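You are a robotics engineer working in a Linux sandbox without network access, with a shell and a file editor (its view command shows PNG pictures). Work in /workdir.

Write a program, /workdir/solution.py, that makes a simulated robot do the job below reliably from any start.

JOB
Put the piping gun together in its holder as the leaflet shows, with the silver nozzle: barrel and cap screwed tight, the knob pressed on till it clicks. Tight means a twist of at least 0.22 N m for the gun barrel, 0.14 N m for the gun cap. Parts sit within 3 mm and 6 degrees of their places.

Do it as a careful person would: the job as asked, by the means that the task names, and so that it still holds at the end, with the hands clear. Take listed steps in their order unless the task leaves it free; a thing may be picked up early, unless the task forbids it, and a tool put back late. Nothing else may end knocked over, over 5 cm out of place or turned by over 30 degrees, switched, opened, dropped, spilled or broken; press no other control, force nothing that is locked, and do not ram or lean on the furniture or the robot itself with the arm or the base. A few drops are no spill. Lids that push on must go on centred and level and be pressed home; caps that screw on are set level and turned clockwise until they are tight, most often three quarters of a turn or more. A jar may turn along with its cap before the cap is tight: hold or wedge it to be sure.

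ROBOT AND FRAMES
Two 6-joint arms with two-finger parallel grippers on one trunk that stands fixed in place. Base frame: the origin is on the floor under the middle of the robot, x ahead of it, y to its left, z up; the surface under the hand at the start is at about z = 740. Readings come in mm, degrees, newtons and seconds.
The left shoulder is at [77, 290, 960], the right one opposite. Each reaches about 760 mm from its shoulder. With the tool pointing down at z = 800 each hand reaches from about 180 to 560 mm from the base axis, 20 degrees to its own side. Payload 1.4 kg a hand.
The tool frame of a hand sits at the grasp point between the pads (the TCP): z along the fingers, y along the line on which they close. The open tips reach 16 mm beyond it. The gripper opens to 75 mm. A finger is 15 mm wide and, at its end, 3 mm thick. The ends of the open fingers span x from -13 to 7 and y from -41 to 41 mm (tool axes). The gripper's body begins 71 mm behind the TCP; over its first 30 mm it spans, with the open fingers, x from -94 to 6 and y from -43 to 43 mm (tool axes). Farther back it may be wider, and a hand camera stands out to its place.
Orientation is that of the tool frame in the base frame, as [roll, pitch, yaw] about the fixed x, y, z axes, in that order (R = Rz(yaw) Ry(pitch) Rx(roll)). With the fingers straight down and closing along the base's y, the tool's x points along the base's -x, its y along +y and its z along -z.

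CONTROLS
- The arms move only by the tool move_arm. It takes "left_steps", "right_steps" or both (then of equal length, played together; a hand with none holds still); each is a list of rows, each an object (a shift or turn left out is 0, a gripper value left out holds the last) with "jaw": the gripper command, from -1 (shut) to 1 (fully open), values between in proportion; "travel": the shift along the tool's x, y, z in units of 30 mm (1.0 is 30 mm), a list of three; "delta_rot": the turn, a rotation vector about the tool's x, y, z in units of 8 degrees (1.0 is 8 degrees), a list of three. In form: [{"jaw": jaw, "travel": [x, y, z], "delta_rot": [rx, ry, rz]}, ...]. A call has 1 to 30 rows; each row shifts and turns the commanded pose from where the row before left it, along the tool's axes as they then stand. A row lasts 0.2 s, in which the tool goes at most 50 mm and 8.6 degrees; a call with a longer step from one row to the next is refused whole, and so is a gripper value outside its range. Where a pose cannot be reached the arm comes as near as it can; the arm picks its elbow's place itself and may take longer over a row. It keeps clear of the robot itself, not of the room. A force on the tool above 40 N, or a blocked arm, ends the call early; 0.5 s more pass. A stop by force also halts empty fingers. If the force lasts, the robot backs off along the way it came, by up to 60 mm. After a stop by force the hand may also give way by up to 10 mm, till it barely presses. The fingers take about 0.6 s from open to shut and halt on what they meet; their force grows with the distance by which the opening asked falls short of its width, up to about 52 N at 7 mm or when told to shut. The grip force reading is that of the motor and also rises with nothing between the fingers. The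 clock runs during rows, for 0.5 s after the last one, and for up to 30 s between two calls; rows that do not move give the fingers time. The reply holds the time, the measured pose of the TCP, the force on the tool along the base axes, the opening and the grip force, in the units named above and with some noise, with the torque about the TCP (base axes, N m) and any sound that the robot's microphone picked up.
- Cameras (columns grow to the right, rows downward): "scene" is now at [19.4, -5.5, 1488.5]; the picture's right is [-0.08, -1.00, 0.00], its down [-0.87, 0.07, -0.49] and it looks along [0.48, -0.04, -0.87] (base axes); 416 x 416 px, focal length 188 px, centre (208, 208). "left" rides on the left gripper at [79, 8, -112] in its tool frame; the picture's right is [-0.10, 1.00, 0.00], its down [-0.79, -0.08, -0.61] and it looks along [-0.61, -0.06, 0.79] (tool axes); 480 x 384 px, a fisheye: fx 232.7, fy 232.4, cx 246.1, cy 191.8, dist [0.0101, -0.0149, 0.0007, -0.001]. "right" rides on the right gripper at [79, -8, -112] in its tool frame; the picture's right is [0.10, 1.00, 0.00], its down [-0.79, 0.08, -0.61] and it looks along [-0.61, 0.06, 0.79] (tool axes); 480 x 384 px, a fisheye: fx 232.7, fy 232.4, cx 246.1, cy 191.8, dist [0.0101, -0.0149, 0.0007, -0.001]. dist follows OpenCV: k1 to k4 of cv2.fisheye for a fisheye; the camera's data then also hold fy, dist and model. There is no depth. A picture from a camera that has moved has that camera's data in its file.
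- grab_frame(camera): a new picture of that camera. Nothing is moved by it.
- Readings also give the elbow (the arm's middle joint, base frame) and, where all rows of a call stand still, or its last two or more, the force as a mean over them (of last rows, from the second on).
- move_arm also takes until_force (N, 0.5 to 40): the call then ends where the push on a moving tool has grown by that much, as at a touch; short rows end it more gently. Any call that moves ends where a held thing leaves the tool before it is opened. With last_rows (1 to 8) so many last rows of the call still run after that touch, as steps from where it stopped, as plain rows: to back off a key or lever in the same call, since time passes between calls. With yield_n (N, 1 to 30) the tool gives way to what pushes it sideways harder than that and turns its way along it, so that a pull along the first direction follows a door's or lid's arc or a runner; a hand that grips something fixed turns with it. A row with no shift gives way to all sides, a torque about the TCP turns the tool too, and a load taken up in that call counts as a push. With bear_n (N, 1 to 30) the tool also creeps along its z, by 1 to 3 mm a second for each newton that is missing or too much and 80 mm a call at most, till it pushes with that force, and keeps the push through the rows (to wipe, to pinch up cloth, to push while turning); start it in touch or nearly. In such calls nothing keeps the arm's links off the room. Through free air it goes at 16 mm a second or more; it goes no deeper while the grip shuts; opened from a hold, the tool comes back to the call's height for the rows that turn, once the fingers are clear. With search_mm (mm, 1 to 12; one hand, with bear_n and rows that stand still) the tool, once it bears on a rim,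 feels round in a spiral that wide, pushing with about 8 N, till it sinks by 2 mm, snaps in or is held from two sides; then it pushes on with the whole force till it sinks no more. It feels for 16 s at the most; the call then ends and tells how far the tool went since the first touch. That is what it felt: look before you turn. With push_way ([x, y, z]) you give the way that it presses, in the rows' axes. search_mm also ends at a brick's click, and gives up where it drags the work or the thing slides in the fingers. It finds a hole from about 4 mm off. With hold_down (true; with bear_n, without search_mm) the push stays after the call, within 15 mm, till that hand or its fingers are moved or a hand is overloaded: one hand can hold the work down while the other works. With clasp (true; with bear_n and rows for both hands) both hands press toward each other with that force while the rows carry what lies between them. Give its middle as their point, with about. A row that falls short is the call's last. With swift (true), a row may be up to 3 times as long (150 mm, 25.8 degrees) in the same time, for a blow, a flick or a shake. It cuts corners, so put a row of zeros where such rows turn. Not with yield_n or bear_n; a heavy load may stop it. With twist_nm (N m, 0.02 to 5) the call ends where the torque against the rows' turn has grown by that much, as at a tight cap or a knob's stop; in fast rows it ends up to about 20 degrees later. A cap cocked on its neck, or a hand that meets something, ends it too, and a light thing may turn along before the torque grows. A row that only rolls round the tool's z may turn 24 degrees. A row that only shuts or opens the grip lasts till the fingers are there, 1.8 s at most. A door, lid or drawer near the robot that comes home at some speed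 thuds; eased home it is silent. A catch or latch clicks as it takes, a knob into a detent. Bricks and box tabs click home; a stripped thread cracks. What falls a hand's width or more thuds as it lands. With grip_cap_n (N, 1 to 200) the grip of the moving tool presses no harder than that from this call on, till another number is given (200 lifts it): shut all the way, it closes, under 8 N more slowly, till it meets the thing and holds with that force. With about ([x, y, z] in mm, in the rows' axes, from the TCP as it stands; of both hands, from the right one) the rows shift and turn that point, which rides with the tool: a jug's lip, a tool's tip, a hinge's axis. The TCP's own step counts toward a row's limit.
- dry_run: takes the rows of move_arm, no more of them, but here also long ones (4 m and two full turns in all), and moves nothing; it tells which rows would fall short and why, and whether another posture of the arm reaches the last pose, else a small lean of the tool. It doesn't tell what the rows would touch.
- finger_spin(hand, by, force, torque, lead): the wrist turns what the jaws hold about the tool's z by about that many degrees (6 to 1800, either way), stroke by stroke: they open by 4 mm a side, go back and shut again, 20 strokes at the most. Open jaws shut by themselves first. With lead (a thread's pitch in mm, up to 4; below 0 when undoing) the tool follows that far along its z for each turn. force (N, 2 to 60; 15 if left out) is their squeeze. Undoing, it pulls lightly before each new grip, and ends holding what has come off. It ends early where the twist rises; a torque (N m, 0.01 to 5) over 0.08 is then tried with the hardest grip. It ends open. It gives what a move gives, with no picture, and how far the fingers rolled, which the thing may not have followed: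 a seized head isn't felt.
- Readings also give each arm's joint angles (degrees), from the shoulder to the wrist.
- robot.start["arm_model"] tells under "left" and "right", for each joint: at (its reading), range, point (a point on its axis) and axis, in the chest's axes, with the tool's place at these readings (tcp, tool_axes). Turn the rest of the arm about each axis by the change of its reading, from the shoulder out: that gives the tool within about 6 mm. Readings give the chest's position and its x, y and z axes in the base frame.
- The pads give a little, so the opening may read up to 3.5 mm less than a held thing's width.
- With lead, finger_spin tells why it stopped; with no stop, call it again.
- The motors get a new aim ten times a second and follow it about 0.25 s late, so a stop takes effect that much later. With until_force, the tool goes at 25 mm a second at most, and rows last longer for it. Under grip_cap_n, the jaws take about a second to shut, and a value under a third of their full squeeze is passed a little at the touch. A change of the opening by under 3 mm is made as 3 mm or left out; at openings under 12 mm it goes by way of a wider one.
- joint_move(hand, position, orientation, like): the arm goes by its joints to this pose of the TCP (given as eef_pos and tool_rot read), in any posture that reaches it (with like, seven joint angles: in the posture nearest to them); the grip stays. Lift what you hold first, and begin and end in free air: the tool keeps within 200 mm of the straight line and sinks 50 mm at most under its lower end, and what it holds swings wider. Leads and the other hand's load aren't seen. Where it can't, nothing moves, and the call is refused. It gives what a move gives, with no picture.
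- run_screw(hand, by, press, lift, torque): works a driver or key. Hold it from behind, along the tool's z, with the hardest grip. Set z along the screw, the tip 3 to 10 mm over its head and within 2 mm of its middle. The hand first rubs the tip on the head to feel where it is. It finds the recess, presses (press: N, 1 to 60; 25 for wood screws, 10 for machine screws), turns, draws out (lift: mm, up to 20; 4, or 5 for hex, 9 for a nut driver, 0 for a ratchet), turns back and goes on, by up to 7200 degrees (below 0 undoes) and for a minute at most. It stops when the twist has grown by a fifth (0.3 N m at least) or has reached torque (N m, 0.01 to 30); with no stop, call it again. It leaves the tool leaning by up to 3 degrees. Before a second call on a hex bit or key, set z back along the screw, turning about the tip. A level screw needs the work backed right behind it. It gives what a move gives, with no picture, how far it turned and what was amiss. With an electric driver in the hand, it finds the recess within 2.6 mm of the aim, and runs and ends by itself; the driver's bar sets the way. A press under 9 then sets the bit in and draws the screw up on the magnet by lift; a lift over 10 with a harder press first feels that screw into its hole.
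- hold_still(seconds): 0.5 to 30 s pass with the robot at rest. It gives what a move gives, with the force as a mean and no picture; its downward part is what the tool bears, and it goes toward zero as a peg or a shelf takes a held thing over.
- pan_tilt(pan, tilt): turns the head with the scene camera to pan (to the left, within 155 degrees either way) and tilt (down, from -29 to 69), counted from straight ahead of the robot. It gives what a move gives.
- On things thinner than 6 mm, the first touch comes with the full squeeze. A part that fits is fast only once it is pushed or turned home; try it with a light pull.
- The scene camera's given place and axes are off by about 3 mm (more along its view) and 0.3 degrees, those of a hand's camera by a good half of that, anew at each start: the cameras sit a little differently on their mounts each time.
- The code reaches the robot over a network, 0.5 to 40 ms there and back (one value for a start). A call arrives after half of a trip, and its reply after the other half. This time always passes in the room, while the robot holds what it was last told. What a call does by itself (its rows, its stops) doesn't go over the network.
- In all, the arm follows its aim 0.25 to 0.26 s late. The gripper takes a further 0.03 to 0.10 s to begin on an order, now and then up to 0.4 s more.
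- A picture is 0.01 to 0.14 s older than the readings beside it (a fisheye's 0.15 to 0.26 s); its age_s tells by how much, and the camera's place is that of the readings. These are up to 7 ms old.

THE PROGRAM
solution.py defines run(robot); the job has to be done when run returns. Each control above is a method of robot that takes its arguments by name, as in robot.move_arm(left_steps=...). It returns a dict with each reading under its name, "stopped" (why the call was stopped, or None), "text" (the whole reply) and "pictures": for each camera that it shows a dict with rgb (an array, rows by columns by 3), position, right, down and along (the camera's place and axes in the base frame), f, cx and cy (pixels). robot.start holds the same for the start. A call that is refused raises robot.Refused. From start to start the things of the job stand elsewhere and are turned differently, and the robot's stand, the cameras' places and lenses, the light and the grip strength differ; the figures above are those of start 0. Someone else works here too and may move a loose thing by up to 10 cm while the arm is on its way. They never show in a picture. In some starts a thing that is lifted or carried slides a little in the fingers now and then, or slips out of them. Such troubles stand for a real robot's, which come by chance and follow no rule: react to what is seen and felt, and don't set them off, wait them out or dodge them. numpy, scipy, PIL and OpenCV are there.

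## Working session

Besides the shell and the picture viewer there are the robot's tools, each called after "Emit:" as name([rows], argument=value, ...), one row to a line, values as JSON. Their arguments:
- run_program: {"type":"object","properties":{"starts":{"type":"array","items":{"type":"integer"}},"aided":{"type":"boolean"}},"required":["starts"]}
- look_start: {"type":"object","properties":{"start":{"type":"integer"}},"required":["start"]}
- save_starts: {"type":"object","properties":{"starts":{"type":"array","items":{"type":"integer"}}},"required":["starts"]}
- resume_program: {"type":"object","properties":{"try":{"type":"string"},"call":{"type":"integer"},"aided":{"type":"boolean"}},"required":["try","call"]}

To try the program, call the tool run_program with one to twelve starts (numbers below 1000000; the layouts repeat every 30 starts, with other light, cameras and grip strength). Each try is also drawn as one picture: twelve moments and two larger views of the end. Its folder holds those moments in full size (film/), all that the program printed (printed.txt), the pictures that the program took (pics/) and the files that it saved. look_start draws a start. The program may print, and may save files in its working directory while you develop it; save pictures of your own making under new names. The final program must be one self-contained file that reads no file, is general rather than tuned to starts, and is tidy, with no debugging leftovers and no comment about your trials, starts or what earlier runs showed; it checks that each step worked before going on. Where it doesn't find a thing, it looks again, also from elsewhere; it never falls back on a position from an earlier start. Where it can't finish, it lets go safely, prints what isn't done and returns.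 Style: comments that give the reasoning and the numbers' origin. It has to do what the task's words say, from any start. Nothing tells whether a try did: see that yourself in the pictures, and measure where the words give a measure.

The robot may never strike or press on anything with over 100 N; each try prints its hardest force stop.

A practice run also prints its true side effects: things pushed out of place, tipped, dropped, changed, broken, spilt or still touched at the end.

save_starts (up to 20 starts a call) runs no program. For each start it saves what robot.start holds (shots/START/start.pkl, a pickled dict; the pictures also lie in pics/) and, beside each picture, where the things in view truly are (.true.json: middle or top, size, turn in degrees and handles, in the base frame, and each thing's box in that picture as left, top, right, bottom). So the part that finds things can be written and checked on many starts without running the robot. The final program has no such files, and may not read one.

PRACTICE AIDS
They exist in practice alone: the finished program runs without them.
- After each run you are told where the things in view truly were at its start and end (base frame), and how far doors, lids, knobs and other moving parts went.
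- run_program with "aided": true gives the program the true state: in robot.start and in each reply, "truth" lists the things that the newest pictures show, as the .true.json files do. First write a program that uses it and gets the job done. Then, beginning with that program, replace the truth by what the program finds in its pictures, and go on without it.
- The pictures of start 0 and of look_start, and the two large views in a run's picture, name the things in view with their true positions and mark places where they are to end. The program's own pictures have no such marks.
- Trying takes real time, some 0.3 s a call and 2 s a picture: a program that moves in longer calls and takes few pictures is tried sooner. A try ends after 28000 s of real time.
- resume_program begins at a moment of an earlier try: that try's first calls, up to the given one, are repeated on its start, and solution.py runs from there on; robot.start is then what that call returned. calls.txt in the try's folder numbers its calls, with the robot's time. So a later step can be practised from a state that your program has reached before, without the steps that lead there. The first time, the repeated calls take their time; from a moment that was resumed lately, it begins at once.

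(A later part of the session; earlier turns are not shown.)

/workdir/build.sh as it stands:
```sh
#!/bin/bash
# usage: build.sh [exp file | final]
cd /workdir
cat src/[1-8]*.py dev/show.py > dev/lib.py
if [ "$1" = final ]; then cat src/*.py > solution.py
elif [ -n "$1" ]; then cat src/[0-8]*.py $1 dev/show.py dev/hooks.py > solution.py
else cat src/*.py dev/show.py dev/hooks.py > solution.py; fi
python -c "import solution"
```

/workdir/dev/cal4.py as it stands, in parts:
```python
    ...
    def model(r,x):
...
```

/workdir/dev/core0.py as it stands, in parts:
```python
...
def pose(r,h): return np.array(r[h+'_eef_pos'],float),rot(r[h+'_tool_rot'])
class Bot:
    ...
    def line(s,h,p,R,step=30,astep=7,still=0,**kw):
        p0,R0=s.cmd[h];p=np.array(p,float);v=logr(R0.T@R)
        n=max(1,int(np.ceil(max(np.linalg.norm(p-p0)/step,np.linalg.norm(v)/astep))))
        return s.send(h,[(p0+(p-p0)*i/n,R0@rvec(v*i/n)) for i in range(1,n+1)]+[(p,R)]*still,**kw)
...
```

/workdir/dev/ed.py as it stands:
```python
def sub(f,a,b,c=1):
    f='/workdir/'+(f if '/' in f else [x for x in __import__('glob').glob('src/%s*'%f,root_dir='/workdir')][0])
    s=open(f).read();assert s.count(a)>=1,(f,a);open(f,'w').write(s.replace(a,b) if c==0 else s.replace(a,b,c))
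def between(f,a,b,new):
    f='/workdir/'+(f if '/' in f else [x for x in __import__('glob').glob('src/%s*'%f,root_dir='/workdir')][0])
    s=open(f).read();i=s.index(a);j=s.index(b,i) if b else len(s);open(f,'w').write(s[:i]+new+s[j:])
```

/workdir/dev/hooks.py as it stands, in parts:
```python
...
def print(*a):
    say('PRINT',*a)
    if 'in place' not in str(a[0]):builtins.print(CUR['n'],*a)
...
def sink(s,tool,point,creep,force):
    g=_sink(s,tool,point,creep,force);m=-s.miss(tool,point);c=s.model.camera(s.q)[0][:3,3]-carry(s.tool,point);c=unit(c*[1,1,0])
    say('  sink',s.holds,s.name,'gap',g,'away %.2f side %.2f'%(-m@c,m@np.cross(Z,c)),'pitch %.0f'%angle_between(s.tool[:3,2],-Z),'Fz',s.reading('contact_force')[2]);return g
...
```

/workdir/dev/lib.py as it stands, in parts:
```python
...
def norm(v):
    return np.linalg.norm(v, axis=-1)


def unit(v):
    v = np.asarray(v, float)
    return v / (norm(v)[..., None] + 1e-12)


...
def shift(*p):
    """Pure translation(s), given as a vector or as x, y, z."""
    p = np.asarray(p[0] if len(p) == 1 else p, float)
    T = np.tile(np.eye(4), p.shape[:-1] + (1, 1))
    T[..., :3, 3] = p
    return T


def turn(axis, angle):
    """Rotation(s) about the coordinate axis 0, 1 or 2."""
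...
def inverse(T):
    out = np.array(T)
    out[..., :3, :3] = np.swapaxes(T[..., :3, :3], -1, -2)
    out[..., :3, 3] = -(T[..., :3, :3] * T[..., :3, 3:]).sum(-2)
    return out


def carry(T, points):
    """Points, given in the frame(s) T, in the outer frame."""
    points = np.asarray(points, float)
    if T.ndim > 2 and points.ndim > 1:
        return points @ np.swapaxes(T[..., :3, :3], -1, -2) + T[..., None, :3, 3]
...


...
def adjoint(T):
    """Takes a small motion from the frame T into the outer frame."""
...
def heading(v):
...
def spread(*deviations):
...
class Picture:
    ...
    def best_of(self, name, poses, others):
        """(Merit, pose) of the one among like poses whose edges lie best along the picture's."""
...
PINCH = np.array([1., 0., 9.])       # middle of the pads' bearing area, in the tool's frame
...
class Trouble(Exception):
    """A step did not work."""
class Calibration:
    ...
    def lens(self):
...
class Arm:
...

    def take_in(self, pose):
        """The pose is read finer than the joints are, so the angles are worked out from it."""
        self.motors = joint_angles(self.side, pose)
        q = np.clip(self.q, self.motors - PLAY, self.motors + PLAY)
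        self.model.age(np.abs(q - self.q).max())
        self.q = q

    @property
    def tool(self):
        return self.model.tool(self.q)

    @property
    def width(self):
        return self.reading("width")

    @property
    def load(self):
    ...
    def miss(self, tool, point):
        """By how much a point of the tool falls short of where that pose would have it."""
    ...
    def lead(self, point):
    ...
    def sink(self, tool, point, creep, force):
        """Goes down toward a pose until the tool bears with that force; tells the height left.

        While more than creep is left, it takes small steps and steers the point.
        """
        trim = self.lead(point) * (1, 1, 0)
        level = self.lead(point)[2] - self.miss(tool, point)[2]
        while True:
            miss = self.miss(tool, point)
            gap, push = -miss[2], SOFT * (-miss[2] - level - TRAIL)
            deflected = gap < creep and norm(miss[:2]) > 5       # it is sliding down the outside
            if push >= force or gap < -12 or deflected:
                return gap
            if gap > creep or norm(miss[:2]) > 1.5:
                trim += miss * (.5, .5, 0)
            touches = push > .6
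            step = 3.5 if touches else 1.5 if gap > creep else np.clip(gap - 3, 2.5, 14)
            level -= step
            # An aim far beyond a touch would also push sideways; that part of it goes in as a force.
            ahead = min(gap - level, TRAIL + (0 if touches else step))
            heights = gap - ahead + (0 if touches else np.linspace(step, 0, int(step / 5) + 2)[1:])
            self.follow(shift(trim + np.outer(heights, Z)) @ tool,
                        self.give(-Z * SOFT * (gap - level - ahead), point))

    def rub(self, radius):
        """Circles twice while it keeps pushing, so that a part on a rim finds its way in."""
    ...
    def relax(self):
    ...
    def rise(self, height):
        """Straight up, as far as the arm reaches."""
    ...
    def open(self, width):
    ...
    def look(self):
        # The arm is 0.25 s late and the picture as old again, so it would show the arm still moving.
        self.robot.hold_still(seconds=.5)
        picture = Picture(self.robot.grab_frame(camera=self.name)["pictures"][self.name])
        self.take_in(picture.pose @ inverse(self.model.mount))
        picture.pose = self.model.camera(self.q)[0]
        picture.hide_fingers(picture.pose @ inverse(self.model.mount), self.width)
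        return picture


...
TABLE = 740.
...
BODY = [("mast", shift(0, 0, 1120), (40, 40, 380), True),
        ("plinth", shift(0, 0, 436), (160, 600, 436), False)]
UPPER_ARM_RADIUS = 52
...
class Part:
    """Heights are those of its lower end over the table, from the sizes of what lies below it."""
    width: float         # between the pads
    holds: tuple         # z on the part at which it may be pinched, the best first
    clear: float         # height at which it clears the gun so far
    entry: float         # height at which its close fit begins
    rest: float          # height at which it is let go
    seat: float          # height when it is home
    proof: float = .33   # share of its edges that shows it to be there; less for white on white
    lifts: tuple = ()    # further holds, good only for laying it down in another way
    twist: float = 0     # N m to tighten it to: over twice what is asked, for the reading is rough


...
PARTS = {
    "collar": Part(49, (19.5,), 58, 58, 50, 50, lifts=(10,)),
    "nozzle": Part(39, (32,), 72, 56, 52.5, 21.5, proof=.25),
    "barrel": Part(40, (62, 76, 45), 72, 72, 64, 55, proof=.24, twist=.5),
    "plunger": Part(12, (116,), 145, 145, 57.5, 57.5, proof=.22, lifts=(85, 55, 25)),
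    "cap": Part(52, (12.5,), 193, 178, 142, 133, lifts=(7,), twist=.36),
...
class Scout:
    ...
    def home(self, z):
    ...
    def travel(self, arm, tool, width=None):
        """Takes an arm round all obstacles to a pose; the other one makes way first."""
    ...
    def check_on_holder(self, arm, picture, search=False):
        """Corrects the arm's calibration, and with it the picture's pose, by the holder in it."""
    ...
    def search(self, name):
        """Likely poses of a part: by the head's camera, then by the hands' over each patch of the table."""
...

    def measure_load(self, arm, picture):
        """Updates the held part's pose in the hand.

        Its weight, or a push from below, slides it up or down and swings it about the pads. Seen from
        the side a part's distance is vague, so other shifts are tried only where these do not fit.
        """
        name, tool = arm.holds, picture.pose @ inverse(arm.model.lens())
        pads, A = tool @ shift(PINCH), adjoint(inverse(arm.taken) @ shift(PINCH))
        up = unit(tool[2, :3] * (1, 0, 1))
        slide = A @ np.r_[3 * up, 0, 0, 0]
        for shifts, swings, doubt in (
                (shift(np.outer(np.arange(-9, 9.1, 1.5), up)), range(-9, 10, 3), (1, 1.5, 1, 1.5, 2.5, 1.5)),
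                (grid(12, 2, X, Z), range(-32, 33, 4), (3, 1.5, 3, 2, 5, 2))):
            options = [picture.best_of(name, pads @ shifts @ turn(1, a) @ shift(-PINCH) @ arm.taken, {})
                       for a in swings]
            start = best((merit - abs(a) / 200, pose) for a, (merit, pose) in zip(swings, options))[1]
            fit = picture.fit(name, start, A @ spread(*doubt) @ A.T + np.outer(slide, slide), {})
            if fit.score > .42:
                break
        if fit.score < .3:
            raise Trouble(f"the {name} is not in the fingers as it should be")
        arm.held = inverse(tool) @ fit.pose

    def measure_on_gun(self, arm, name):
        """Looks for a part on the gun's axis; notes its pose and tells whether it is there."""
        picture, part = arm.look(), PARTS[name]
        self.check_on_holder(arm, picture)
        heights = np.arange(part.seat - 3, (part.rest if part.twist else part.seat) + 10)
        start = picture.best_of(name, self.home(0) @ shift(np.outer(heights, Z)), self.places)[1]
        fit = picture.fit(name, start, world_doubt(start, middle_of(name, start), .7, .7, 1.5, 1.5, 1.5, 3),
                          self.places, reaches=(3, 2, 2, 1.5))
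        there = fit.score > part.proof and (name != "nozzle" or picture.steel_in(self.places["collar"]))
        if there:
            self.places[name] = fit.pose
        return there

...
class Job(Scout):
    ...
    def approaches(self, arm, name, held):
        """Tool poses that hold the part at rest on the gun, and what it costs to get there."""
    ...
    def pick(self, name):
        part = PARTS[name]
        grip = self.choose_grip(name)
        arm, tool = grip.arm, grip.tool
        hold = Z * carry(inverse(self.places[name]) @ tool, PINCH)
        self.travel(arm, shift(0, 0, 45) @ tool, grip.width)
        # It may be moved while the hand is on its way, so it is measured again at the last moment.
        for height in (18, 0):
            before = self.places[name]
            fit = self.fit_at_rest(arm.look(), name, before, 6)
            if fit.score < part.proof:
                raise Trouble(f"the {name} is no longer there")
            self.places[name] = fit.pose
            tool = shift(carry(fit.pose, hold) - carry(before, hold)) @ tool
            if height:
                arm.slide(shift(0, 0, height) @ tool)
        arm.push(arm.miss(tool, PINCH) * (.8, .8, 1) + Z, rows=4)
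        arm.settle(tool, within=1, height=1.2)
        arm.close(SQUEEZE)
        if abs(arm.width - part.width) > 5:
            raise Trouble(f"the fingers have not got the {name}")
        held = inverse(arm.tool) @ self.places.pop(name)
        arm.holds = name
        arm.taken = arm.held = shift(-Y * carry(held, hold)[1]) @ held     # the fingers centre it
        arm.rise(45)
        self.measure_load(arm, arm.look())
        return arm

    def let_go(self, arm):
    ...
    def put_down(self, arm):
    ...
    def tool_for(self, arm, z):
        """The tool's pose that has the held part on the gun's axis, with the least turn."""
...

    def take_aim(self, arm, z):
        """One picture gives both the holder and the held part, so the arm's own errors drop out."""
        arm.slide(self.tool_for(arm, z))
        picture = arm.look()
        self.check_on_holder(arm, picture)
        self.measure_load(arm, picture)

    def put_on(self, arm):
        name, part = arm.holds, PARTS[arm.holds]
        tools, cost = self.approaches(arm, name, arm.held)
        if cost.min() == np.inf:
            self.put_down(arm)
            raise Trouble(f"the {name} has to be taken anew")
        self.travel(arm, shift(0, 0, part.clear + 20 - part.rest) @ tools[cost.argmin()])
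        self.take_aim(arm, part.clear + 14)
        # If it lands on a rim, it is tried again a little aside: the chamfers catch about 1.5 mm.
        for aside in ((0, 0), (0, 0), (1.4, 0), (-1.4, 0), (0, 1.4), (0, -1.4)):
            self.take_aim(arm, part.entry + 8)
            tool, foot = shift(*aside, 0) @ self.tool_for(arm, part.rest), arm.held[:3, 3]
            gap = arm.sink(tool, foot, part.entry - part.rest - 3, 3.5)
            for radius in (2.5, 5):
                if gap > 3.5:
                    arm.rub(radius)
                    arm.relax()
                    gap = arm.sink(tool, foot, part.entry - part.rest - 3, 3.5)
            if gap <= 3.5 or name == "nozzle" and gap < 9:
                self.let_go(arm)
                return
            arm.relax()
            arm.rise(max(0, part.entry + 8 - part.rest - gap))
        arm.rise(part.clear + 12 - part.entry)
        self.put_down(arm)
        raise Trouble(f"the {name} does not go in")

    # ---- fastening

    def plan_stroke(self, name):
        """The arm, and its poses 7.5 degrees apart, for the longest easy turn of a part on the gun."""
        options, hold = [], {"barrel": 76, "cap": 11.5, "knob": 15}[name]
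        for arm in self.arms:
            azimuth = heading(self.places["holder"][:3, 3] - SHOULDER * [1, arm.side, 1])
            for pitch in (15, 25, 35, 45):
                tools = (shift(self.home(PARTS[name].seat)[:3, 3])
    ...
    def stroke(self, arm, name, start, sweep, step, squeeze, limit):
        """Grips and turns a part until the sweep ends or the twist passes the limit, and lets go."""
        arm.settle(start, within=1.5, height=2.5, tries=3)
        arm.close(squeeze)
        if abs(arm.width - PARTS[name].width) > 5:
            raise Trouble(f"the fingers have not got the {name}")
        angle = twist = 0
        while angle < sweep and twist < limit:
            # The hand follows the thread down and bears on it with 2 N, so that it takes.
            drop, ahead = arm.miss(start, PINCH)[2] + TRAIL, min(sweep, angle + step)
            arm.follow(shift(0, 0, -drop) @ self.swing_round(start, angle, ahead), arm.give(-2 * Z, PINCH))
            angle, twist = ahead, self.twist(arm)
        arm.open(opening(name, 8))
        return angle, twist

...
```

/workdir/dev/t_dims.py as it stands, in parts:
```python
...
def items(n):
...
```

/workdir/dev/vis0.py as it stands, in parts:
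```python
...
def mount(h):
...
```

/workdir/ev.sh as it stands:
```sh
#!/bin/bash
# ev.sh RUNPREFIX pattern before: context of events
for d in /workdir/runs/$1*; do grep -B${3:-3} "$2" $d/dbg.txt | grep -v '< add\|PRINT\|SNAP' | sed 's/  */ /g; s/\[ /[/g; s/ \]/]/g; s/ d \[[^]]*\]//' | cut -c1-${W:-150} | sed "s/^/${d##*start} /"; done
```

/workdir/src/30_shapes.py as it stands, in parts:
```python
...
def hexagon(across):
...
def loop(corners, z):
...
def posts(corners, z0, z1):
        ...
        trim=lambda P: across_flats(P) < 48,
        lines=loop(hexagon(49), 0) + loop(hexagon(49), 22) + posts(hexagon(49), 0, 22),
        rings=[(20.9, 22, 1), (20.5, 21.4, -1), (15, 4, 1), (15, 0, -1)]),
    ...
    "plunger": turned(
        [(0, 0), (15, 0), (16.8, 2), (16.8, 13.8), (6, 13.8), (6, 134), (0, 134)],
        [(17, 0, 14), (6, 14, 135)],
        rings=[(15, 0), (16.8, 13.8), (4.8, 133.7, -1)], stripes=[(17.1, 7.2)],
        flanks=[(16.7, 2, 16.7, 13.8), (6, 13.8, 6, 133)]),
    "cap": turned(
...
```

```bash
cd /workdir && PYTHONPATH=dev python - <<'E'
from ed import *
sub('30','[(0, 0), (15, 0), (16.8, 2), (16.8, 13.8)','[(0, 0), (14.5, 0), (16.8, 2.3), (16.8, 13.8)')
sub('30','rings=[(15, 0), (16.8, 13.8)','rings=[(14.5, 0), (16.8, 13.8)')
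sub('30','flanks=[(16.7, 2, 16.7, 13.8)','flanks=[(16.7, 2.3, 16.7, 13.8)')
sub('30','loop(hexagon(49), 0) + loop(hexagon(49), 22) + posts(hexagon(49), 0, 22)','loop(hexagon(49.2), 0) + loop(hexagon(49.2), 22) + posts(hexagon(49.2), 0, 22)')
sub('50','        self.robot.hold_still(seconds=.5)\n','        self.reply = self.robot.hold_still(seconds=.5)\n')
between('80','    def measure_load(self, arm, picture):','    def measure_on_gun(','''    def measure_load(self, arm, picture):
        """Updates the held part's pose in the hand.

        Its weight, or a push from below, slides it up or down but hardly swings it about the pads.
        The camera cannot well tell a swing from a shift, so the fit is told as much.
        """
        name, tool = arm.holds, picture.pose @ inverse(arm.model.lens())
        if not arm.has(name):
            raise Trouble(f"the {name} has slipped out")
        A, up = adjoint(inverse(arm.taken) @ shift(PINCH)), unit(tool[2, :3] * (1, 0, 1))
        slide = A @ np.r_[3 * up, 0, 0, 0]
        doubt = A @ spread(2.5, 1.5, 2.5, 1, 1.5, 1) @ A.T + np.outer(slide, slide)
        slid = picture.best_of(name, tool @ shift(np.outer(np.arange(-9, 9.1, 1.5), up)) @ arm.taken, {})[1]
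        fit = max((picture.fit(name, tool @ arm.taken, doubt, {}, start) for start in (tool @ arm.held, slid)),
                  key=lambda fit: fit.score)
        if fit.score > .3:
            arm.held = inverse(tool) @ fit.pose

''')
sub('50','''    @property
    def load(self):''','''    def has(self, name):
        """Whether the shut fingers stand as wide as that part; the pads give by up to 3.5 mm."""
        return abs(self.width - PARTS[name].width) < 5

    @property
    def load(self):''')
sub('80','''        if abs(arm.width - part.width) > 5:''','''        if not arm.has(name):''')
sub('80','''        if abs(arm.width - PARTS[name].width) > 5:
            raise''','''        if not arm.has(name):
            raise''')
sub('80','''                    if abs(arm.width - PARTS[name].width) > 5:''','''                    if not arm.has(name):''')
between('80','    def take_aim(self, arm, z):','    # ---- fastening','''    def take_aim(self, arm, z):
        """One picture gives both the holder and the held part, so the arm's own errors drop out."""
        for _ in range(2):
            arm.slide(self.tool_for(arm, z))
            before, picture = arm.load, arm.look()
            self.check_on_holder(arm, picture)
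            self.measure_load(arm, picture)
            if norm((arm.load - before)[:2, 3]) < 2.5:
                return

    def lower(self, arm, tool):
        """Lowers the held part on to the gun; tells whether it went in as far as that pose."""
        part, foot = PARTS[arm.holds], arm.held[:3, 3]
        for radius in (0, 2.5, 5):
            if radius:
                arm.rub(radius)
                arm.relax()
            gap = arm.sink(tool, foot, part.entry - part.rest - 3, 3.5)
            if norm(arm.miss(tool, foot)[:2]) > 4.5:         # it has gone down beside its place
                return False
            if gap < part.slack:
                return True
        return False

    def put_on(self, arm):
        name, part = arm.holds, PARTS[arm.holds]
        tools, cost = self.approaches(arm, name, arm.held)
        if cost.min() == np.inf:
            self.put_down(arm)
            raise Trouble(f"the {name} has to be taken anew")
        self.travel(arm, shift(0, 0, part.clear + 20 - part.rest) @ tools[cost.argmin()])
        self.take_aim(arm, part.clear + 14)
        # If it lands on a rim, it is tried again a little off: the chamfers catch about 1.5 mm.
        # The camera is less sure of how far ahead the part is than of how far aside.
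        facing = turn(2, heading(self.home(0)[:3, 3] - carry(arm.tool, arm.model.mount[:3, 3])))
        for ahead, aside in ((0, 0), (0, 0), (1.8, 0), (-1.8, 0), (0, 1.4), (0, -1.4), (3.5, 0), (-3.5, 0)):
            self.take_aim(arm, part.entry + 8)
            if self.lower(arm, shift(carry(facing, (ahead, aside, 0))) @ self.tool_for(arm, part.rest)):
                self.let_go(arm)
                return
            arm.relax()
            arm.rise(max(0, TABLE + part.entry + 8 - arm.load[2, 3]))
        arm.rise(part.clear + 12 - part.entry)
        self.put_down(arm)
        raise Trouble(f"the {name} does not go in")

''')
sub('80','''    proof: float = .33   #''','''    slack: float = 3.5   # by how much it may stop short of rest and still count as in
    proof: float = .33   #''')
sub('80','Part(39, (32,), 72, 56, 52.5, 21.5, proof=.25)','Part(39, (32,), 72, 56, 52.5, 21.5, slack=9, proof=.25)')
E
./build.sh; cat dev/hooks.py | head -120; cat dev/t_feas.py dev/t_feas2.py
```

```text
# ======== dev hooks
import pickle,time,os,zlib
np.set_printoptions(precision=2,suppress=True,linewidth=220)
LOG=[];PICS={};CUR={'n':0,'t':0,'arm':None,'truth':None}
TRUE=dict(collar='gun collar',nozzle='round nozzle',barrel='gun barrel',plunger='gun plunger',cap='gun cap',sleeve='dose sleeve',knob='gun knob')
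import builtins
def say(*a):
    with open('dbg.txt','a') as f:builtins.print('[%d %.0f]'%(CUR['n'],CUR['t']),*[('%.2f'%x if isinstance(x,float) else x) for x in a],file=f)
def print(*a):
    say('PRINT',*a)
    if 'in place' not in str(a[0]):builtins.print(CUR['n'],*a)
class Spy:
    def __init__(s,r): s._r=r;s.start=r.start;s.Refused=r.Refused
    def __getattr__(s,k):
        f=getattr(s._r,k)
        def g(**kw):
            r=f(**kw);CUR['n']+=1;CUR['t']=r.get('t',CUR['t'])
            if k=='grab_frame':CUR['truth']=r.get('truth');CUR['pic']=r['pictures'][kw['camera']];PICS[CUR['n']]=dict(CUR['pic'],truth=CUR['truth'],camera=kw['camera'])
            x={a:b for a,b in r.items() if not a.startswith(('left_','right_','chest','head','right joints','left joints')) and a not in('t','text','pictures','truth','stopped','taken')}
            if k=='dry_run':pass
            elif x or r.get('stopped'):say('!!',k,r.get('stopped'),x)
            elif k=='move_arm' and not r['text'].startswith('t:'):say('!! text',r['text'].split('\nt:')[0][:300])
            return r
        return g
def truth_of(name):
    t=CUR['truth'];t=t['things'] if isinstance(t,dict) and 'things' in t else t
    for x in t or ():
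        if x['name']==TRUE.get(name):return '%s yaw %s tilt %s'%(x['centre'],x['yaw'],x['tilt'])
    return ''
_fit=Picture.fit
def fit(s,name,guess,doubt,others,*a,**k):
    f=_fit(s,name,guess,doubt,others,*a,**k)
    if s.dist is not None:
        d=amounts(inverse(guess)@f.pose)
        if not CUR.get('quiet'):say('  fit',name,f.score,'d',d,'mid',middle_of(name,f.pose).round(1),'tilt %.1f'%angle_between(f.pose[:3,2],Z),truth_of(name))
        LOG.append(dict(kind='fit',n=CUR['n'],name=name,guess=guess,doubt=doubt,others=dict(others),pose=f.pose,score=f.score,cam=s.pose,usable=zlib.compress(s.usable.tobytes())))
    return f
Picture.fit=fit
_play=Arm.play
def play(s,aims,width=None,**k):
    try:_play(s,aims,width,**k)
    finally:
        T=s.load if s.holds else s.tool@shift(PINCH);H=CUR.get('job') and CUR['job'].places.get('holder')
        LOG.append(dict(kind='move',n=CUR['n'],t=CUR['t'],arm=s.name,q=s.q,aim=s.aim,tool=s.tool,holds=s.holds,held=s.held,F=s.reading('contact_force'),M=s.reading('wrist_torque'),w=s.width))
        if H is not None and H is not False and s.holds and norm((inverse(H)@T)[:2,3])<15:
            L=inverse(H)@T;e=s.lead(s.held[:3,3])
            say('   .',s.holds,L[:3,3].round(1),'tilt',np.degrees(L[:2,2]).round(1),'spin %.1f'%heading(L[:3,0]),'lead',e.round(1),'F',s.reading('contact_force'),'Mz',s.reading('wrist_torque')[2],'w',s.width,s.reading('grip_force'))
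Arm.play=play
def traced(cls,names):
    for n in names:
        if hasattr(cls,n):
            def mk(f,n):
                def g(s,*a,**k):
                    say('>',n,*[x.name if isinstance(x,Arm) else x for x in a if isinstance(x,(str,Arm,int,float))])
                    if n=='add':snap()
                    try:
                        r=f(s,*a,**k)
                        if isinstance(r,(bool,np.bool_)):say('<',n,r)
                        if n=='stroke':say('<',n,*r)
                        return r
                    except Trouble as e:say('<',n,'TROUBLE',e);raise
                return g
            setattr(cls,n,mk(getattr(cls,n),n))
traced(Job,'first_survey survey calibrate inspect find pick put_on put_down let_go fasten stroke press confirm recover add'.split());traced(Arm,['rub'])
_match=Colours.match
def match(s,name,pose,tint,reach=12):
    r=_match(s,name,pose,tint,reach)
    return r
Colours.match=match
_rec=Job.recognise
def rec(s,pic,name,target):
    LOG.append(dict(kind='rec',n=CUR['n'],name=name,target=target,places=dict(s.places),done=list(s.done),cam=pic.pose,usable=zlib.compress(pic.usable.tobytes())))
    CUR['quiet']=True
    try:r=_rec(s,pic,name,target)
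    finally:CUR['quiet']=False
    say('  recognise',name,*(['None'] if r is None else [middle_of(name,r).round(1),'tilt %.0f head %.0f'%(angle_between(r[:3,2],Z),heading(r[:3,2]))]),'truth',truth_of(name));return r
Job.recognise=rec
_ta=Colours.table_around
def ta(s,name,pose):
    r=_ta(s,name,pose);say('  around',r,'overlap',s.match(name,pose,s.tint(name),reach=1)[0]);return r
Colours.table_around=ta
_tw=Job.twist
def tw(s,arm):
    t=_tw(s,arm);say('   twist',t,'Mz',arm.reading('wrist_torque')[2],'yaw %.1f'%heading(arm.tool[:3,1]),'lag %.1f'%wrap(heading(arm.tool[:3,1])-heading(arm.model.tool(arm.aim)[:3,1])),carry(inverse(s.places['holder'])@arm.tool,PINCH).round(1),arm.reading('contact_force'),arm.width,arm.reading('grip_force'));return t
Job.twist=tw
_sink=Arm.sink
def sink(s,tool,point,creep,force):
    g=_sink(s,tool,point,creep,force);m=-s.miss(tool,point);c=s.model.camera(s.q)[0][:3,3]-carry(s.tool,point);c=unit(c*[1,1,0])
    say('  sink',s.holds,s.name,'gap',g,'away %.2f side %.2f'%(-m@c,m@np.cross(Z,c)),'pitch %.0f'%angle_between(s.tool[:3,2],-Z),'Fz',s.reading('contact_force')[2]);return g
Arm.sink=sink
_ml=Job.measure_load
def ml(s,arm,pic):
    h=arm.held;_ml(s,arm,pic);d=amounts(shift(-PINCH)@arm.held@inverse(h)@shift(PINCH));say('  load',arm.holds,'moved',d.round(1),'SLID' if norm(d[:3])>2.5 or norm(d[3:])>3 else '')
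Job.measure_load=ml
def snap(tag=''):
    j=CUR['job'];say('SNAP',tag)
    pickle.dump(dict(job={k:v for k,v in j.__dict__.items() if k not in('robot','arms','bench','places')},bench=j.bench.__dict__,arms=[{**{k:v for k,v in a.__dict__.items() if k not in('robot','model','reply')},'reply':{k:v for k,v in a.reply.items() if k!='pictures'},'model':a.model.__dict__} for a in j.arms]),open('snap%d.pkl'%CUR['n'],'wb'))
def restore(robot,run,n):
    d=pickle.load(open('/workdir/runs/%s/snap%d.pkl'%(run,n),'rb'));j=Job.__new__(Job);j.eyes=[];j.__dict__.update(d['job']);j.robot=robot;j.bench=Bench();j.bench.__dict__.update(d['bench']);j.places=j.bench.places;j.arms=[]
    for x in d['arms']:
        a=Arm.__new__(Arm);a.mishaps=[];a.__dict__.update(x);a.robot=robot;a.model=Calibration.__new__(Calibration);a.model.__dict__.update(x['model']);j.arms.append(a)
    CUR['job']=j;CUR['n']=n;return j
_init=Job.__init__
def init(s,r):_init(s,r);CUR['job']=s
Job.__init__=init
_run=run
def run(robot):
    t0=time.process_time()
    try:_run(Spy(robot))
    finally:
        say('cpu',time.process_time()-t0);j=CUR['job']
        pickle.dump(dict(log=LOG,pics=PICS,bench=j.bench.__dict__,models=[a.model.__dict__ for a in j.arms]),open('log.pkl','wb'))
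from offjob import *
import time
def kind(j,n):
    w=j.places[n]
    try:g=j.choose_grip(n)
    except Trouble:return None,'NONE'
    held=inverse(g.tool)@w
    room=j.bench.costs(g.arm,g.tool[None],45,g.width,(n,'table'))[0]<np.inf
    if j.approaches(g.arm,n,held)[1].min()<np.inf:return g,'' if room else 'tight'
    return g,('TURN' if any(j.direct_grip(n,p) for p in j.parkings(g.arm,n,held)) else 'SPARE')+('' if room else 'tight')
if __name__=='__main__':
  for k,(b,T) in sorted(alljobs().items()):
    j=quick(b);out=[]
    for n in PARTS:
        if n not in j.places:out.append(n+' MISSING');continue
        for w in [j.places[n]]+([j.places[n]@END_FOR_END] if n=='barrel' else []):
            j.places[n]=w;g,s=kind(j,n)
            out.append(('%s%s%d'%(n[:1],g.arm.name[0].upper(),angle_between(g.tool[:3,2],-w[:3,2]))+('n' if g.width<opening(n) else '') if g else n)+s)
        if n in('barrel','cap','knob'):
            try:j.plan_stroke(n)
            except Trouble:out.append('(NOSTROKE)')
        j.places[n]=j.home(PARTS[n].seat);j.done.append(n)
    print(k,' '.join(out),flush=True)
from t_feas import *
from collections import Counter
seed=int(sys.argv[1]);mode=sys.argv[2];rng=np.random.default_rng(seed);C=Counter();J=alljobs()
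for k,(b,T) in sorted(J.items()):
    j=quick(b)
    for n in PARTS:
        w0=j.places.pop(n)
        for rep in range(int(sys.argv[3])):
            for _ in range(50):
                if mode=='move':
                    a=rng.uniform(0,360);d=turn(2,a)[:3,0]*rng.uniform(30,100);m=middle_of(n,w0)
                    w=shift(m+d)@turn(2,rng.uniform(-25,25)*(n=='barrel'))@shift(-m)@w0
                    if n=='barrel' and rng.random()<.5:w=w@END_FOR_END
                else:
                    m=middle_of(n,w0);h=j.home(0)[:3,3];p=(m+(h-m)*rng.uniform(0,1)+rng.normal(0,35,3))*(1,1,0)
                    ways=resting_poses(n,10);ly=[x for x in ways if is_lying(x)];st=[x for x in ways if not is_lying(x)]
                    ways=ly if rng.random()<.6 or n in('barrel','plunger','nozzle') else st;w=shift(p)@ways[rng.integers(len(ways))]
                P=carry(w,np.vstack([hull_points(bl) for bl in SHAPES[n].blocks]+[skin(n)[::40]]))
                ds=j.bench.distances(P);ds['plinth']=ds['plinth']+10
                if min(v.min() for kk,v in ds.items() if kk!='table')>2 and Picture.lookup(b['open_cells'],(P[:,1::-1]-MAP_ORIGIN[::-1])/MAP_CELL).all():break
            else:continue
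            j.places[n]=w;g,s=kind(j,n);C[n,s]+=1
            if s.startswith(('NONE','SPARE')):
                ds={kk:v.min() for kk,v in j.bench.distances(P).items() if kk not in(n,'table')};near=sorted(ds,key=ds.get)[:2]
                print(k,n,s,middle_of(n,w).round(),w[:3,2].round(1),[(x,round(ds[x])) for x in near],flush=True)
            j.places.pop(n)
        j.places[n]=j.home(PARTS[n].seat);j.done.append(n)
for n in PARTS:print(n,{s:c for (m,s),c in C.items() if m==n})
```

```bash
cd /workdir && python - <<'E'
import glob,re,collections,numpy as np
R=collections.defaultdict(list)
for f in sorted(glob.glob('runs/02[5-8]_*/dbg.txt')):
    last=None
    for l in open(f):
        m=re.search(r'sink (\w+) \w+ gap (\S+) away (\S+) side (\S+)',l)
        if m:last=(m[1],float(m[2]),np.hypot(float(m[3]),float(m[4])))
        if '> put_on' in l:mode='on'
        if '> put_down' in l:mode='down'
        if '> let_go' in l and mode=='on' and last:R[last[0]].append((round(last[2],1),last[1],f[5:16]))
for n,v in R.items():print(n,len(v),[(float(a),b,c) for a,b,c in sorted(v)[-5:]],'gap range',min(x[1] for x in v),max(x[1] for x in v))
E
```

```text
collar 29 [(1.6, -0.33, '027_start65'), (1.6, -0.33, '028_start74'), (1.7, -1.05, '025_start9/'), (1.7, -0.83, '028_start83'), (1.8, -0.03, '028_start81')] gap range -2.39 0.82
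nozzle 28 [(1.7, -3.84, '025_start8/'), (1.7, -1.72, '028_start81'), (1.8, -5.25, '028_start85'), (1.8, -2.05, '027_start60'), (2.1, -0.85, '025_start4/')] gap range -11.63 -0.15
barrel 28 [(1.5, 1.07, '025_start8/'), (1.7, -1.75, '028_start78'), (1.8, -3.21, '025_start11'), (1.8, -2.19, '025_start13'), (5.1, 1.94, '028_start72')] gap range -5.51 1.94
plunger 26 [(1.5, 2.85, '027_start60'), (1.6, -0.46, '028_start72'), (1.8, -1.24, '025_start9/'), (1.9, -0.68, '025_start6/'), (2.0, -1.09, '028_start84')] gap range -2.75 2.85
cap 25 [(0.9, -1.65, '028_start83'), (0.9, -1.5, '028_start78'), (1.0, -1.74, '025_start4/'), (1.2, -0.98, '025_start8/'), (1.3, -2.29, '027_start62')] gap range -2.63 -0.96
sleeve 27 [(1.3, -1.39, '027_start62'), (1.3, 0.39, '028_start85'), (1.7, 2.97, '025_start3/'), (1.8, -0.84, '025_start13'), (5.3, 0.34, '028_start81')] gap range -2.93 2.97
knob 24 [(1.3, -1.78, '025_start11'), (1.3, -1.03, '025_start10'), (1.5, -1.53, '028_start76'), (1.5, -0.52, '028_start80'), (1.6, -1.07, '025_start5/')] gap range -2.37 0.0
```

```bash
cd /workdir && cat runs/028_start81/printed.txt; grep -n "sink sleeve" runs/028_start81/dbg.txt; ./ev.sh 028_start81 "sink sleeve" 26 | cut -c1-170 | head -70; grep -A12 "sink sleeve" runs/028_start81/dbg.txt | cut -c1-200 | tail -14
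```

```text
100 Trouble: the nozzle is no longer there.
661 The piping gun is put together.
506:[590 799]   sink sleeve right gap 0.34 away 5.22 side 1.01 pitch 41 Fz 5.70
81 [569 778] fit sleeve 0.66 mid [396.5 -181.7 788.3] tilt 3.4 [398.0, -187.0, 788.0] yaw -59.0 tilt 0
81 [569 778] load sleeve moved [-0.2 0.1 -1.8 -0.3 -3.7 0.2] SLID
81 [569 778] > put_on right
81 [570 783] . sleeve [-3.2 -1.2 207.7] tilt [-0.2 0.3] spin 0.2 lead [3.2 1.2 5.3] F [-1.2, -1.0, -0.8] Mz 0.02 w 21.90 32.00
81 [571 784] . sleeve [-2.3 -0.7 205.6] tilt [-0.5 0.1] spin 0.2 lead [2.3 0.7 1.4] F [0.0, -0.4, -0.1] Mz 0.00 w 21.90 32.60
81 [573 785] fit holder 0.63 mid [435.8 -93. 768.4] tilt 0.1 
81 [573 785] fit sleeve 0.64 mid [434.9 -93.5 955.2] tilt 2.8 [435.0, -100.0, 956.0] yaw -59.0 tilt 2
81 [573 785] load sleeve moved [-0.1 -0.2 1.7 0.6 2.9 -0.5] SLID
81 [574 786] . sleeve [-4.2 0.3 193.7] tilt [0.5 0.8] spin 0.2 lead [4. -0.4 7.2] F [0.9, 0.2, 0.6] Mz -0.01 w 21.90 32.20
81 [576 787] fit holder 0.69 mid [436.4 -93. 768.9] tilt 0.0 
81 [576 787] fit sleeve 0.67 mid [431.8 -92.5 944.4] tilt 0.7 [432.0, -99.0, 945.0] yaw -59.0 tilt 1
81 [576 787] load sleeve moved [-0.2 0.2 0.2 -0.1 -0.2 0.] 
81 [577 788] . sleeve [1.3 0.9 193.1] tilt [0.2 0.3] spin 0.3 lead [5.8 -1.1 6.2] F [-4.0, -1.1, -0.8] Mz -0.04 w 21.90 31.70
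81 [578 789] . sleeve [2.1 1.3 193.9] tilt [0.1 0.3] spin 0.4 lead [4.3 -1.9 3.9] F [-0.2, 0.1, -0.3] Mz -0.01 w 21.90 32.40
81 [579 790] . sleeve [1.9 1. 191.9] tilt [0.1 0.3] spin 0.4 lead [3.5 -2.2 4.4] F [2.1, 0.8, 1.4] Mz 0.05 w 21.90 31.40
81 [580 790] . sleeve [1.4 0.7 190.2] tilt [0.1 0.3] spin 0.4 lead [3.1 -2.4 4.6] F [0.3, -0.1, 0.1] Mz -0.01 w 21.90 31.90
81 [581 791] . sleeve [1.4 0.6 190.2] tilt [-0.1 0.3] spin 0.4 lead [2.3 -2.7 3.1] F [0.9, 0.0, 1.8] Mz -0.01 w 21.90 31.80
81 [582 792] . sleeve [1.8 0.8 189.] tilt [-0.4 0.2] spin 0.4 lead [1.2 -3.2 2.7] F [1.0, 1.0, 0.7] Mz 0.00 w 21.90 32.70
81 [583 793] . sleeve [-0.7 -0.6 176.] tilt [-0.2 0.3] spin 0.4 lead [2.8 -2.2 1.7] F [0.9, 0.7, 0.4] Mz -0.02 w 21.90 32.20
81 [584 794] . sleeve [-0.2 -0.4 161.3] tilt [-0.1 0.3] spin 0.4 lead [2.3 -2.4 2.4] F [-0.4, 0.1, 0.7] Mz -0.01 w 21.90 31.50
81 [585 795] . sleeve [-0.4 -0.5 154.7] tilt [-0.1 0.2] spin 0.5 lead [2.5 -2.3 1.7] F [0.3, 0.4, 0.9] Mz 0.00 w 21.90 31.70
81 [586 796] . sleeve [-0.2 -0.6 152.] tilt [-0.1 0.3] spin 0.4 lead [2.3 -2.2 2.] F [-0.5, 0.7, 0.2] Mz -0.01 w 21.90 32.00
81 [587 797] . sleeve [0.3 -0.4 150.5] tilt [-0.3 0.2] spin 0.4 lead [1.8 -2.4 0.9] F [0.5, -0.3, 2.2] Mz 0.00 w 21.90 31.60
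81 [588 797] . sleeve [1.7 0.3 150.6] tilt [-0.7 0.] spin 0.4 lead [0.5 -3.1 -1.7] F [0.3, -0.6, 2.6] Mz -0.04 w 21.90 32.00
81 [589 798] . sleeve [2.6 0.8 150.5] tilt [-1.1 -0.2] spin 0.4 lead [-1.3 -3.8 -4.1] F [-1.3, 0.0, 3.0] Mz 0.02 w 21.90 31.40
81 [590 799] . sleeve [4.9 2. 151.3] tilt [-1.7 -0.5] spin 0.4 lead [-5. -5.4 -7.4] F [-0.5, -1.4, 5.7] Mz 0.02 w 21.90 31.70
81 [590 799] sink sleeve right gap 0.34 away 5.22 side 1.01 pitch 41 Fz 5.70
[590 799]   sink sleeve right gap 0.34 away 5.22 side 1.01 pitch 41 Fz 5.70
[590 799] > let_go right
[591 800]    . sleeve [  4.4   2.3 151.6] tilt [-2.  -0.5] spin 0.4 lead [ 0.5 -0.3 -0.2] F [-0.9, -0.2, 1.2] Mz 0.00 w 21.90 32.10
[592 801]    . sleeve [  4.3   2.8 151.6] tilt [-2.1 -0.4] spin 0.4 lead [ 0.6 -0.8 -0.3] F [-0.1, -0.2, 0.4] Mz 0.00 w 37.00 0.00
[593 802] > confirm sleeve 155 right
[595 804]   fit holder 0.72 d [-0.11 -0.09 -0.   -0.01  0.    0.01] mid [436.3 -93.  768.8] tilt 0.0 
[595 804]   fit sleeve 0.72 d [ 0.28 -0.15 -0.65  0.63 -0.63  0.  ] mid [436.5 -93.2 901.3] tilt 0.9 [436.0, -100.0, 902.0] yaw -59.0 tilt 0
[595 804] < confirm True
[595 804] PRINT The sleeve is in place.
[595 804] > add knob
[595 804] SNAP 
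[595 804] > find knob
[595 804] > survey
```

```bash
cd /workdir && ./ev.sh 028_start72 "sink barrel" 18 | cut -c1-170 | head -64
```

```text
72 [161 251] < inspect True
72 [161 251] > pick barrel
72 [166 268] fit barrel 0.48 mid [297.8 60.3 762.4] tilt 89.8 [302.0, 60.0, 760.0] yaw 152.0 tilt 90
72 [169 270] fit barrel 0.52 mid [297.5 60.4 762.2] tilt 89.9 [302.0, 60.0, 760.0] yaw 152.0 tilt 90
72 [175 277] fit barrel 0.55 mid [296.2 57.2 800.5] tilt 90.1 [300.0, 58.0, 799.0] yaw 64.0 tilt 90
72 [175 277] load barrel moved [0.4 -0.3 0.9 -0.1 0.1 0.2] 
72 [175 277] > put_on right
72 [176 284] . barrel [-0.1 0.9 90.3] tilt [-0.1 0.9] spin 80.0 lead [0.1 -0.9 1.7] F [0.4, -0.4, 0.0] Mz -0.03 w 39.40 31.80
72 [177 285] . barrel [-0.6 -0.2 83.9] tilt [0.4 0.6] spin 80.1 lead [0.6 0.2 2.1] F [-0.8, 0.2, 1.2] Mz -0.02 w 39.40 31.40
72 [179 286] fit holder 0.67 mid [430.6 47.7 767.8] tilt 0.2 
72 [179 286] fit barrel 0.52 mid [430.2 49.5 869.5] tilt 1.0 [435.0, 52.0, 871.0] yaw -129.0 tilt 0
72 [179 286] load barrel moved [0.3 -0. 0.9 0. 0.3 -0.1] 
72 [180 286] . barrel [-0.6 -0.2 78.] tilt [0.5 0.7] spin 80.1 lead [0.6 0.2 1.9] F [0.0, 0.1, 0.3] Mz 0.01 w 39.40 31.70
72 [182 288] fit holder 0.68 mid [431.3 48.7 768.9] tilt 0.1 
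72 [182 288] fit barrel 0.18 mid [428.5 47.3 856.9] tilt 5.6 [434.0, 52.0, 864.0] yaw -129.0 tilt 0
72 [182 288] fit barrel 0.37 mid [433.3 53.8 856.6] tilt 3.4 [434.0, 52.0, 864.0] yaw -129.0 tilt 0
72 [182 288] load barrel moved [5. 0.4 6.5 0.2 -4.3 -0.7] SLID
72 [183 288] . barrel [-4.4 -2.5 65.9] tilt [0.9 0.8] spin 80.1 lead [3.3 -0.3 6.4] F [1.3, 0.6, 0.5] Mz 0.02 w 39.40 31.80
72 [183 288] sink barrel right gap 1.94 away -4.68 side -1.99 pitch 75 Fz 0.50
72 --
72 [248 409] . barrel [-0.5 1.7 76.9] tilt [0.8 -0.2] spin -9.5 lead [0.4 -1.7 3.1] F [-0.2, 0.7, 0.6] Mz -0.03 w 39.40 32.60
72 [250 410] fit holder 0.81 mid [430.8 49.8 769.] tilt 0.2 
72 [250 410] fit barrel 0.52 mid [431.1 50. 861.6] tilt 0.9 [435.0, 50.0, 863.0] yaw 79.0 tilt 0
72 [250 410] load barrel moved [0.1 0. 0.1 -0. 0.1 -0.] 
72 [251 410] . barrel [-1.4 0.5 74.6] tilt [1. -0.3] spin -9.6 lead [2.1 -2.6 3.8] F [-0.9, 1.0, 0.4] Mz -0.04 w 39.40 31.90
72 [252 411] . barrel [-1.8 0.7 71.] tilt [1.2 -0.4] spin -9.6 lead [3.2 -3.1 5.9] F [-0.6, 0.4, 1.2] Mz -0.01 w 39.40 31.50
72 [253 412] . barrel [-1.4 0.4 69.1] tilt [1.2 -0.4] spin -9.6 lead [3.7 -3.1 6.2] F [-0.9, 2.0, 1.4] Mz -0.02 w 39.40 31.90
72 [254 413] . barrel [-1.4 0.5 67.7] tilt [1.2 -0.5] spin -9.6 lead [4.4 -3.4 6.2] F [-0.4, 0.4, 0.6] Mz 0.01 w 39.40 31.70
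72 [255 413] . barrel [-0.9 0.2 65.] tilt [1.3 -0.6] spin -9.6 lead [3.9 -3.1 6.4] F [-0.7, -0.3, 0.3] Mz 0.00 w 39.40 32.00
72 [256 414] . barrel [-0.3 0.2 63.1] tilt [1.2 -0.5] spin -9.5 lead [3.3 -3.2 5.7] F [-2.6, 1.6, 0.6] Mz -0.03 w 39.40 31.60
72 [257 415] . barrel [0.4 -0.3 63.1] tilt [0.9 -0.3] spin -9.5 lead [2.6 -2.7 3.2] F [-1.4, 2.1, 1.4] Mz -0.04 w 39.40 31.80
72 [258 416] . barrel [1.9 -1.2 63.3] tilt [0.3 0.] spin -9.6 lead [1.1 -1.7 0.6] F [-0.6, 1.5, 2.0] Mz -0.06 w 39.40 31.30
72 [259 416] . barrel [2.6 -1.6 63.2] tilt [0.1 0.2] spin -9.6 lead [-0.5 -0.7 -1.9] F [-1.1, 1.2, 1.8] Mz -0.01 w 39.40 31.50
72 [260 417] . barrel [3.4 -2.5 63.3] tilt [-0.5 0.6] spin -9.7 lead [-2.6 1. -4.4] F [0.7, 0.2, 0.9] Mz 0.01 w 39.40 31.70
72 [261 418] . barrel [3.2 -2.2 62.5] tilt [-1. 0.9] spin -9.6 lead [-5. 2.5 -7.2] F [-1.2, 1.4, 3.1] Mz -0.04 w 39.40 31.20
72 [262 418] . barrel [2.7 -1.9 61.9] tilt [-0.9 0.8] spin -9.6 lead [-17.7 10.7 -23.8] F [-0.5, -1.1, 2.6] Mz 0.00 w 39.40 31.80
72 [263 419] . barrel [1.2 -1.2 60.7] tilt [-0.7 0.7] spin -9.6 lead [-24.5 15.2 -33.2] F [0.8, -0.6, 4.1] Mz -0.01 w 39.30 31.70
72 [264 420] . barrel [-0.2 -0.3 60.7] tilt [-0.9 0.9] spin -9.6 lead [-29.3 18.5 -42.1] F [0.6, -0.5, 5.9] Mz -0.01 w 39.30 31.40
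72 [264 420] sink barrel left gap -3.31 away 0.04 side 0.40 pitch 82 Fz 5.90
```

```bash
cd /workdir && PYTHONPATH=dev python - <<'E'
from ed import *
sub('50','''        """Goes down toward a pose until the tool bears with that force; tells the height left.

        While more than creep is left, it takes small steps and steers the point.
        """
        trim = self.lead(point) * (1, 1, 0)
''','''        """Goes down toward a pose until the tool bears with that force.

        While more than creep is left, it takes small steps and steers the point. It tells the height
        that was left when the point was last within 4 mm of its line.
        """
        trim, left = self.lead(point) * (1, 1, 0), np.inf
''')
sub('50','''            deflected = gap < creep and norm(miss[:2]) > 5       # it is sliding down the outside
            if push >= force or gap < -12 or deflected:
                return gap
''','''            left = gap if norm(miss[:2]) < 4 else left
            deflected = gap < creep and norm(miss[:2]) > 5       # it is sliding down the outside
            if push >= force or gap < -12 or deflected:
                return left
''')
sub('80','''            gap = arm.sink(tool, foot, part.entry - part.rest - 3, 3.5)
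            if norm(arm.miss(tool, foot)[:2]) > 4.5:         # it has gone down beside its place
                return False
            if gap < part.slack:
                return True
        return False
''','''            if arm.sink(tool, foot, part.entry - part.rest - 3, 3.5) < part.slack:
                return True
            if norm(arm.miss(tool, foot)[:2]) > 4:           # it is not on the rim but beside it
                break
        return False
''')
sub('70','shift(0, 0, 436), (160, 600, 436)','shift(0, 0, 438), (166, 600, 438)')
E
./build.sh; cd dev; (time python t_feas.py > /tmp/f1.txt) 2>&1 | grep real; grep -c . /tmp/f1.txt; grep -E "NONE|SPARE|TURN|tight|NOSTROKE" /tmp/f1.txt
```

```text
real	1m23.862s
30
14 cL20 nL20 bL104TURN bL70 pR40 cL20 sL20 kL20
16 cL20 nL20 bL65 bL119TURN pL50 cL30 sR40 kL20
17 cR20 nR20 bL55 bL119TURN pR30 cL30 sR40 kR40
```

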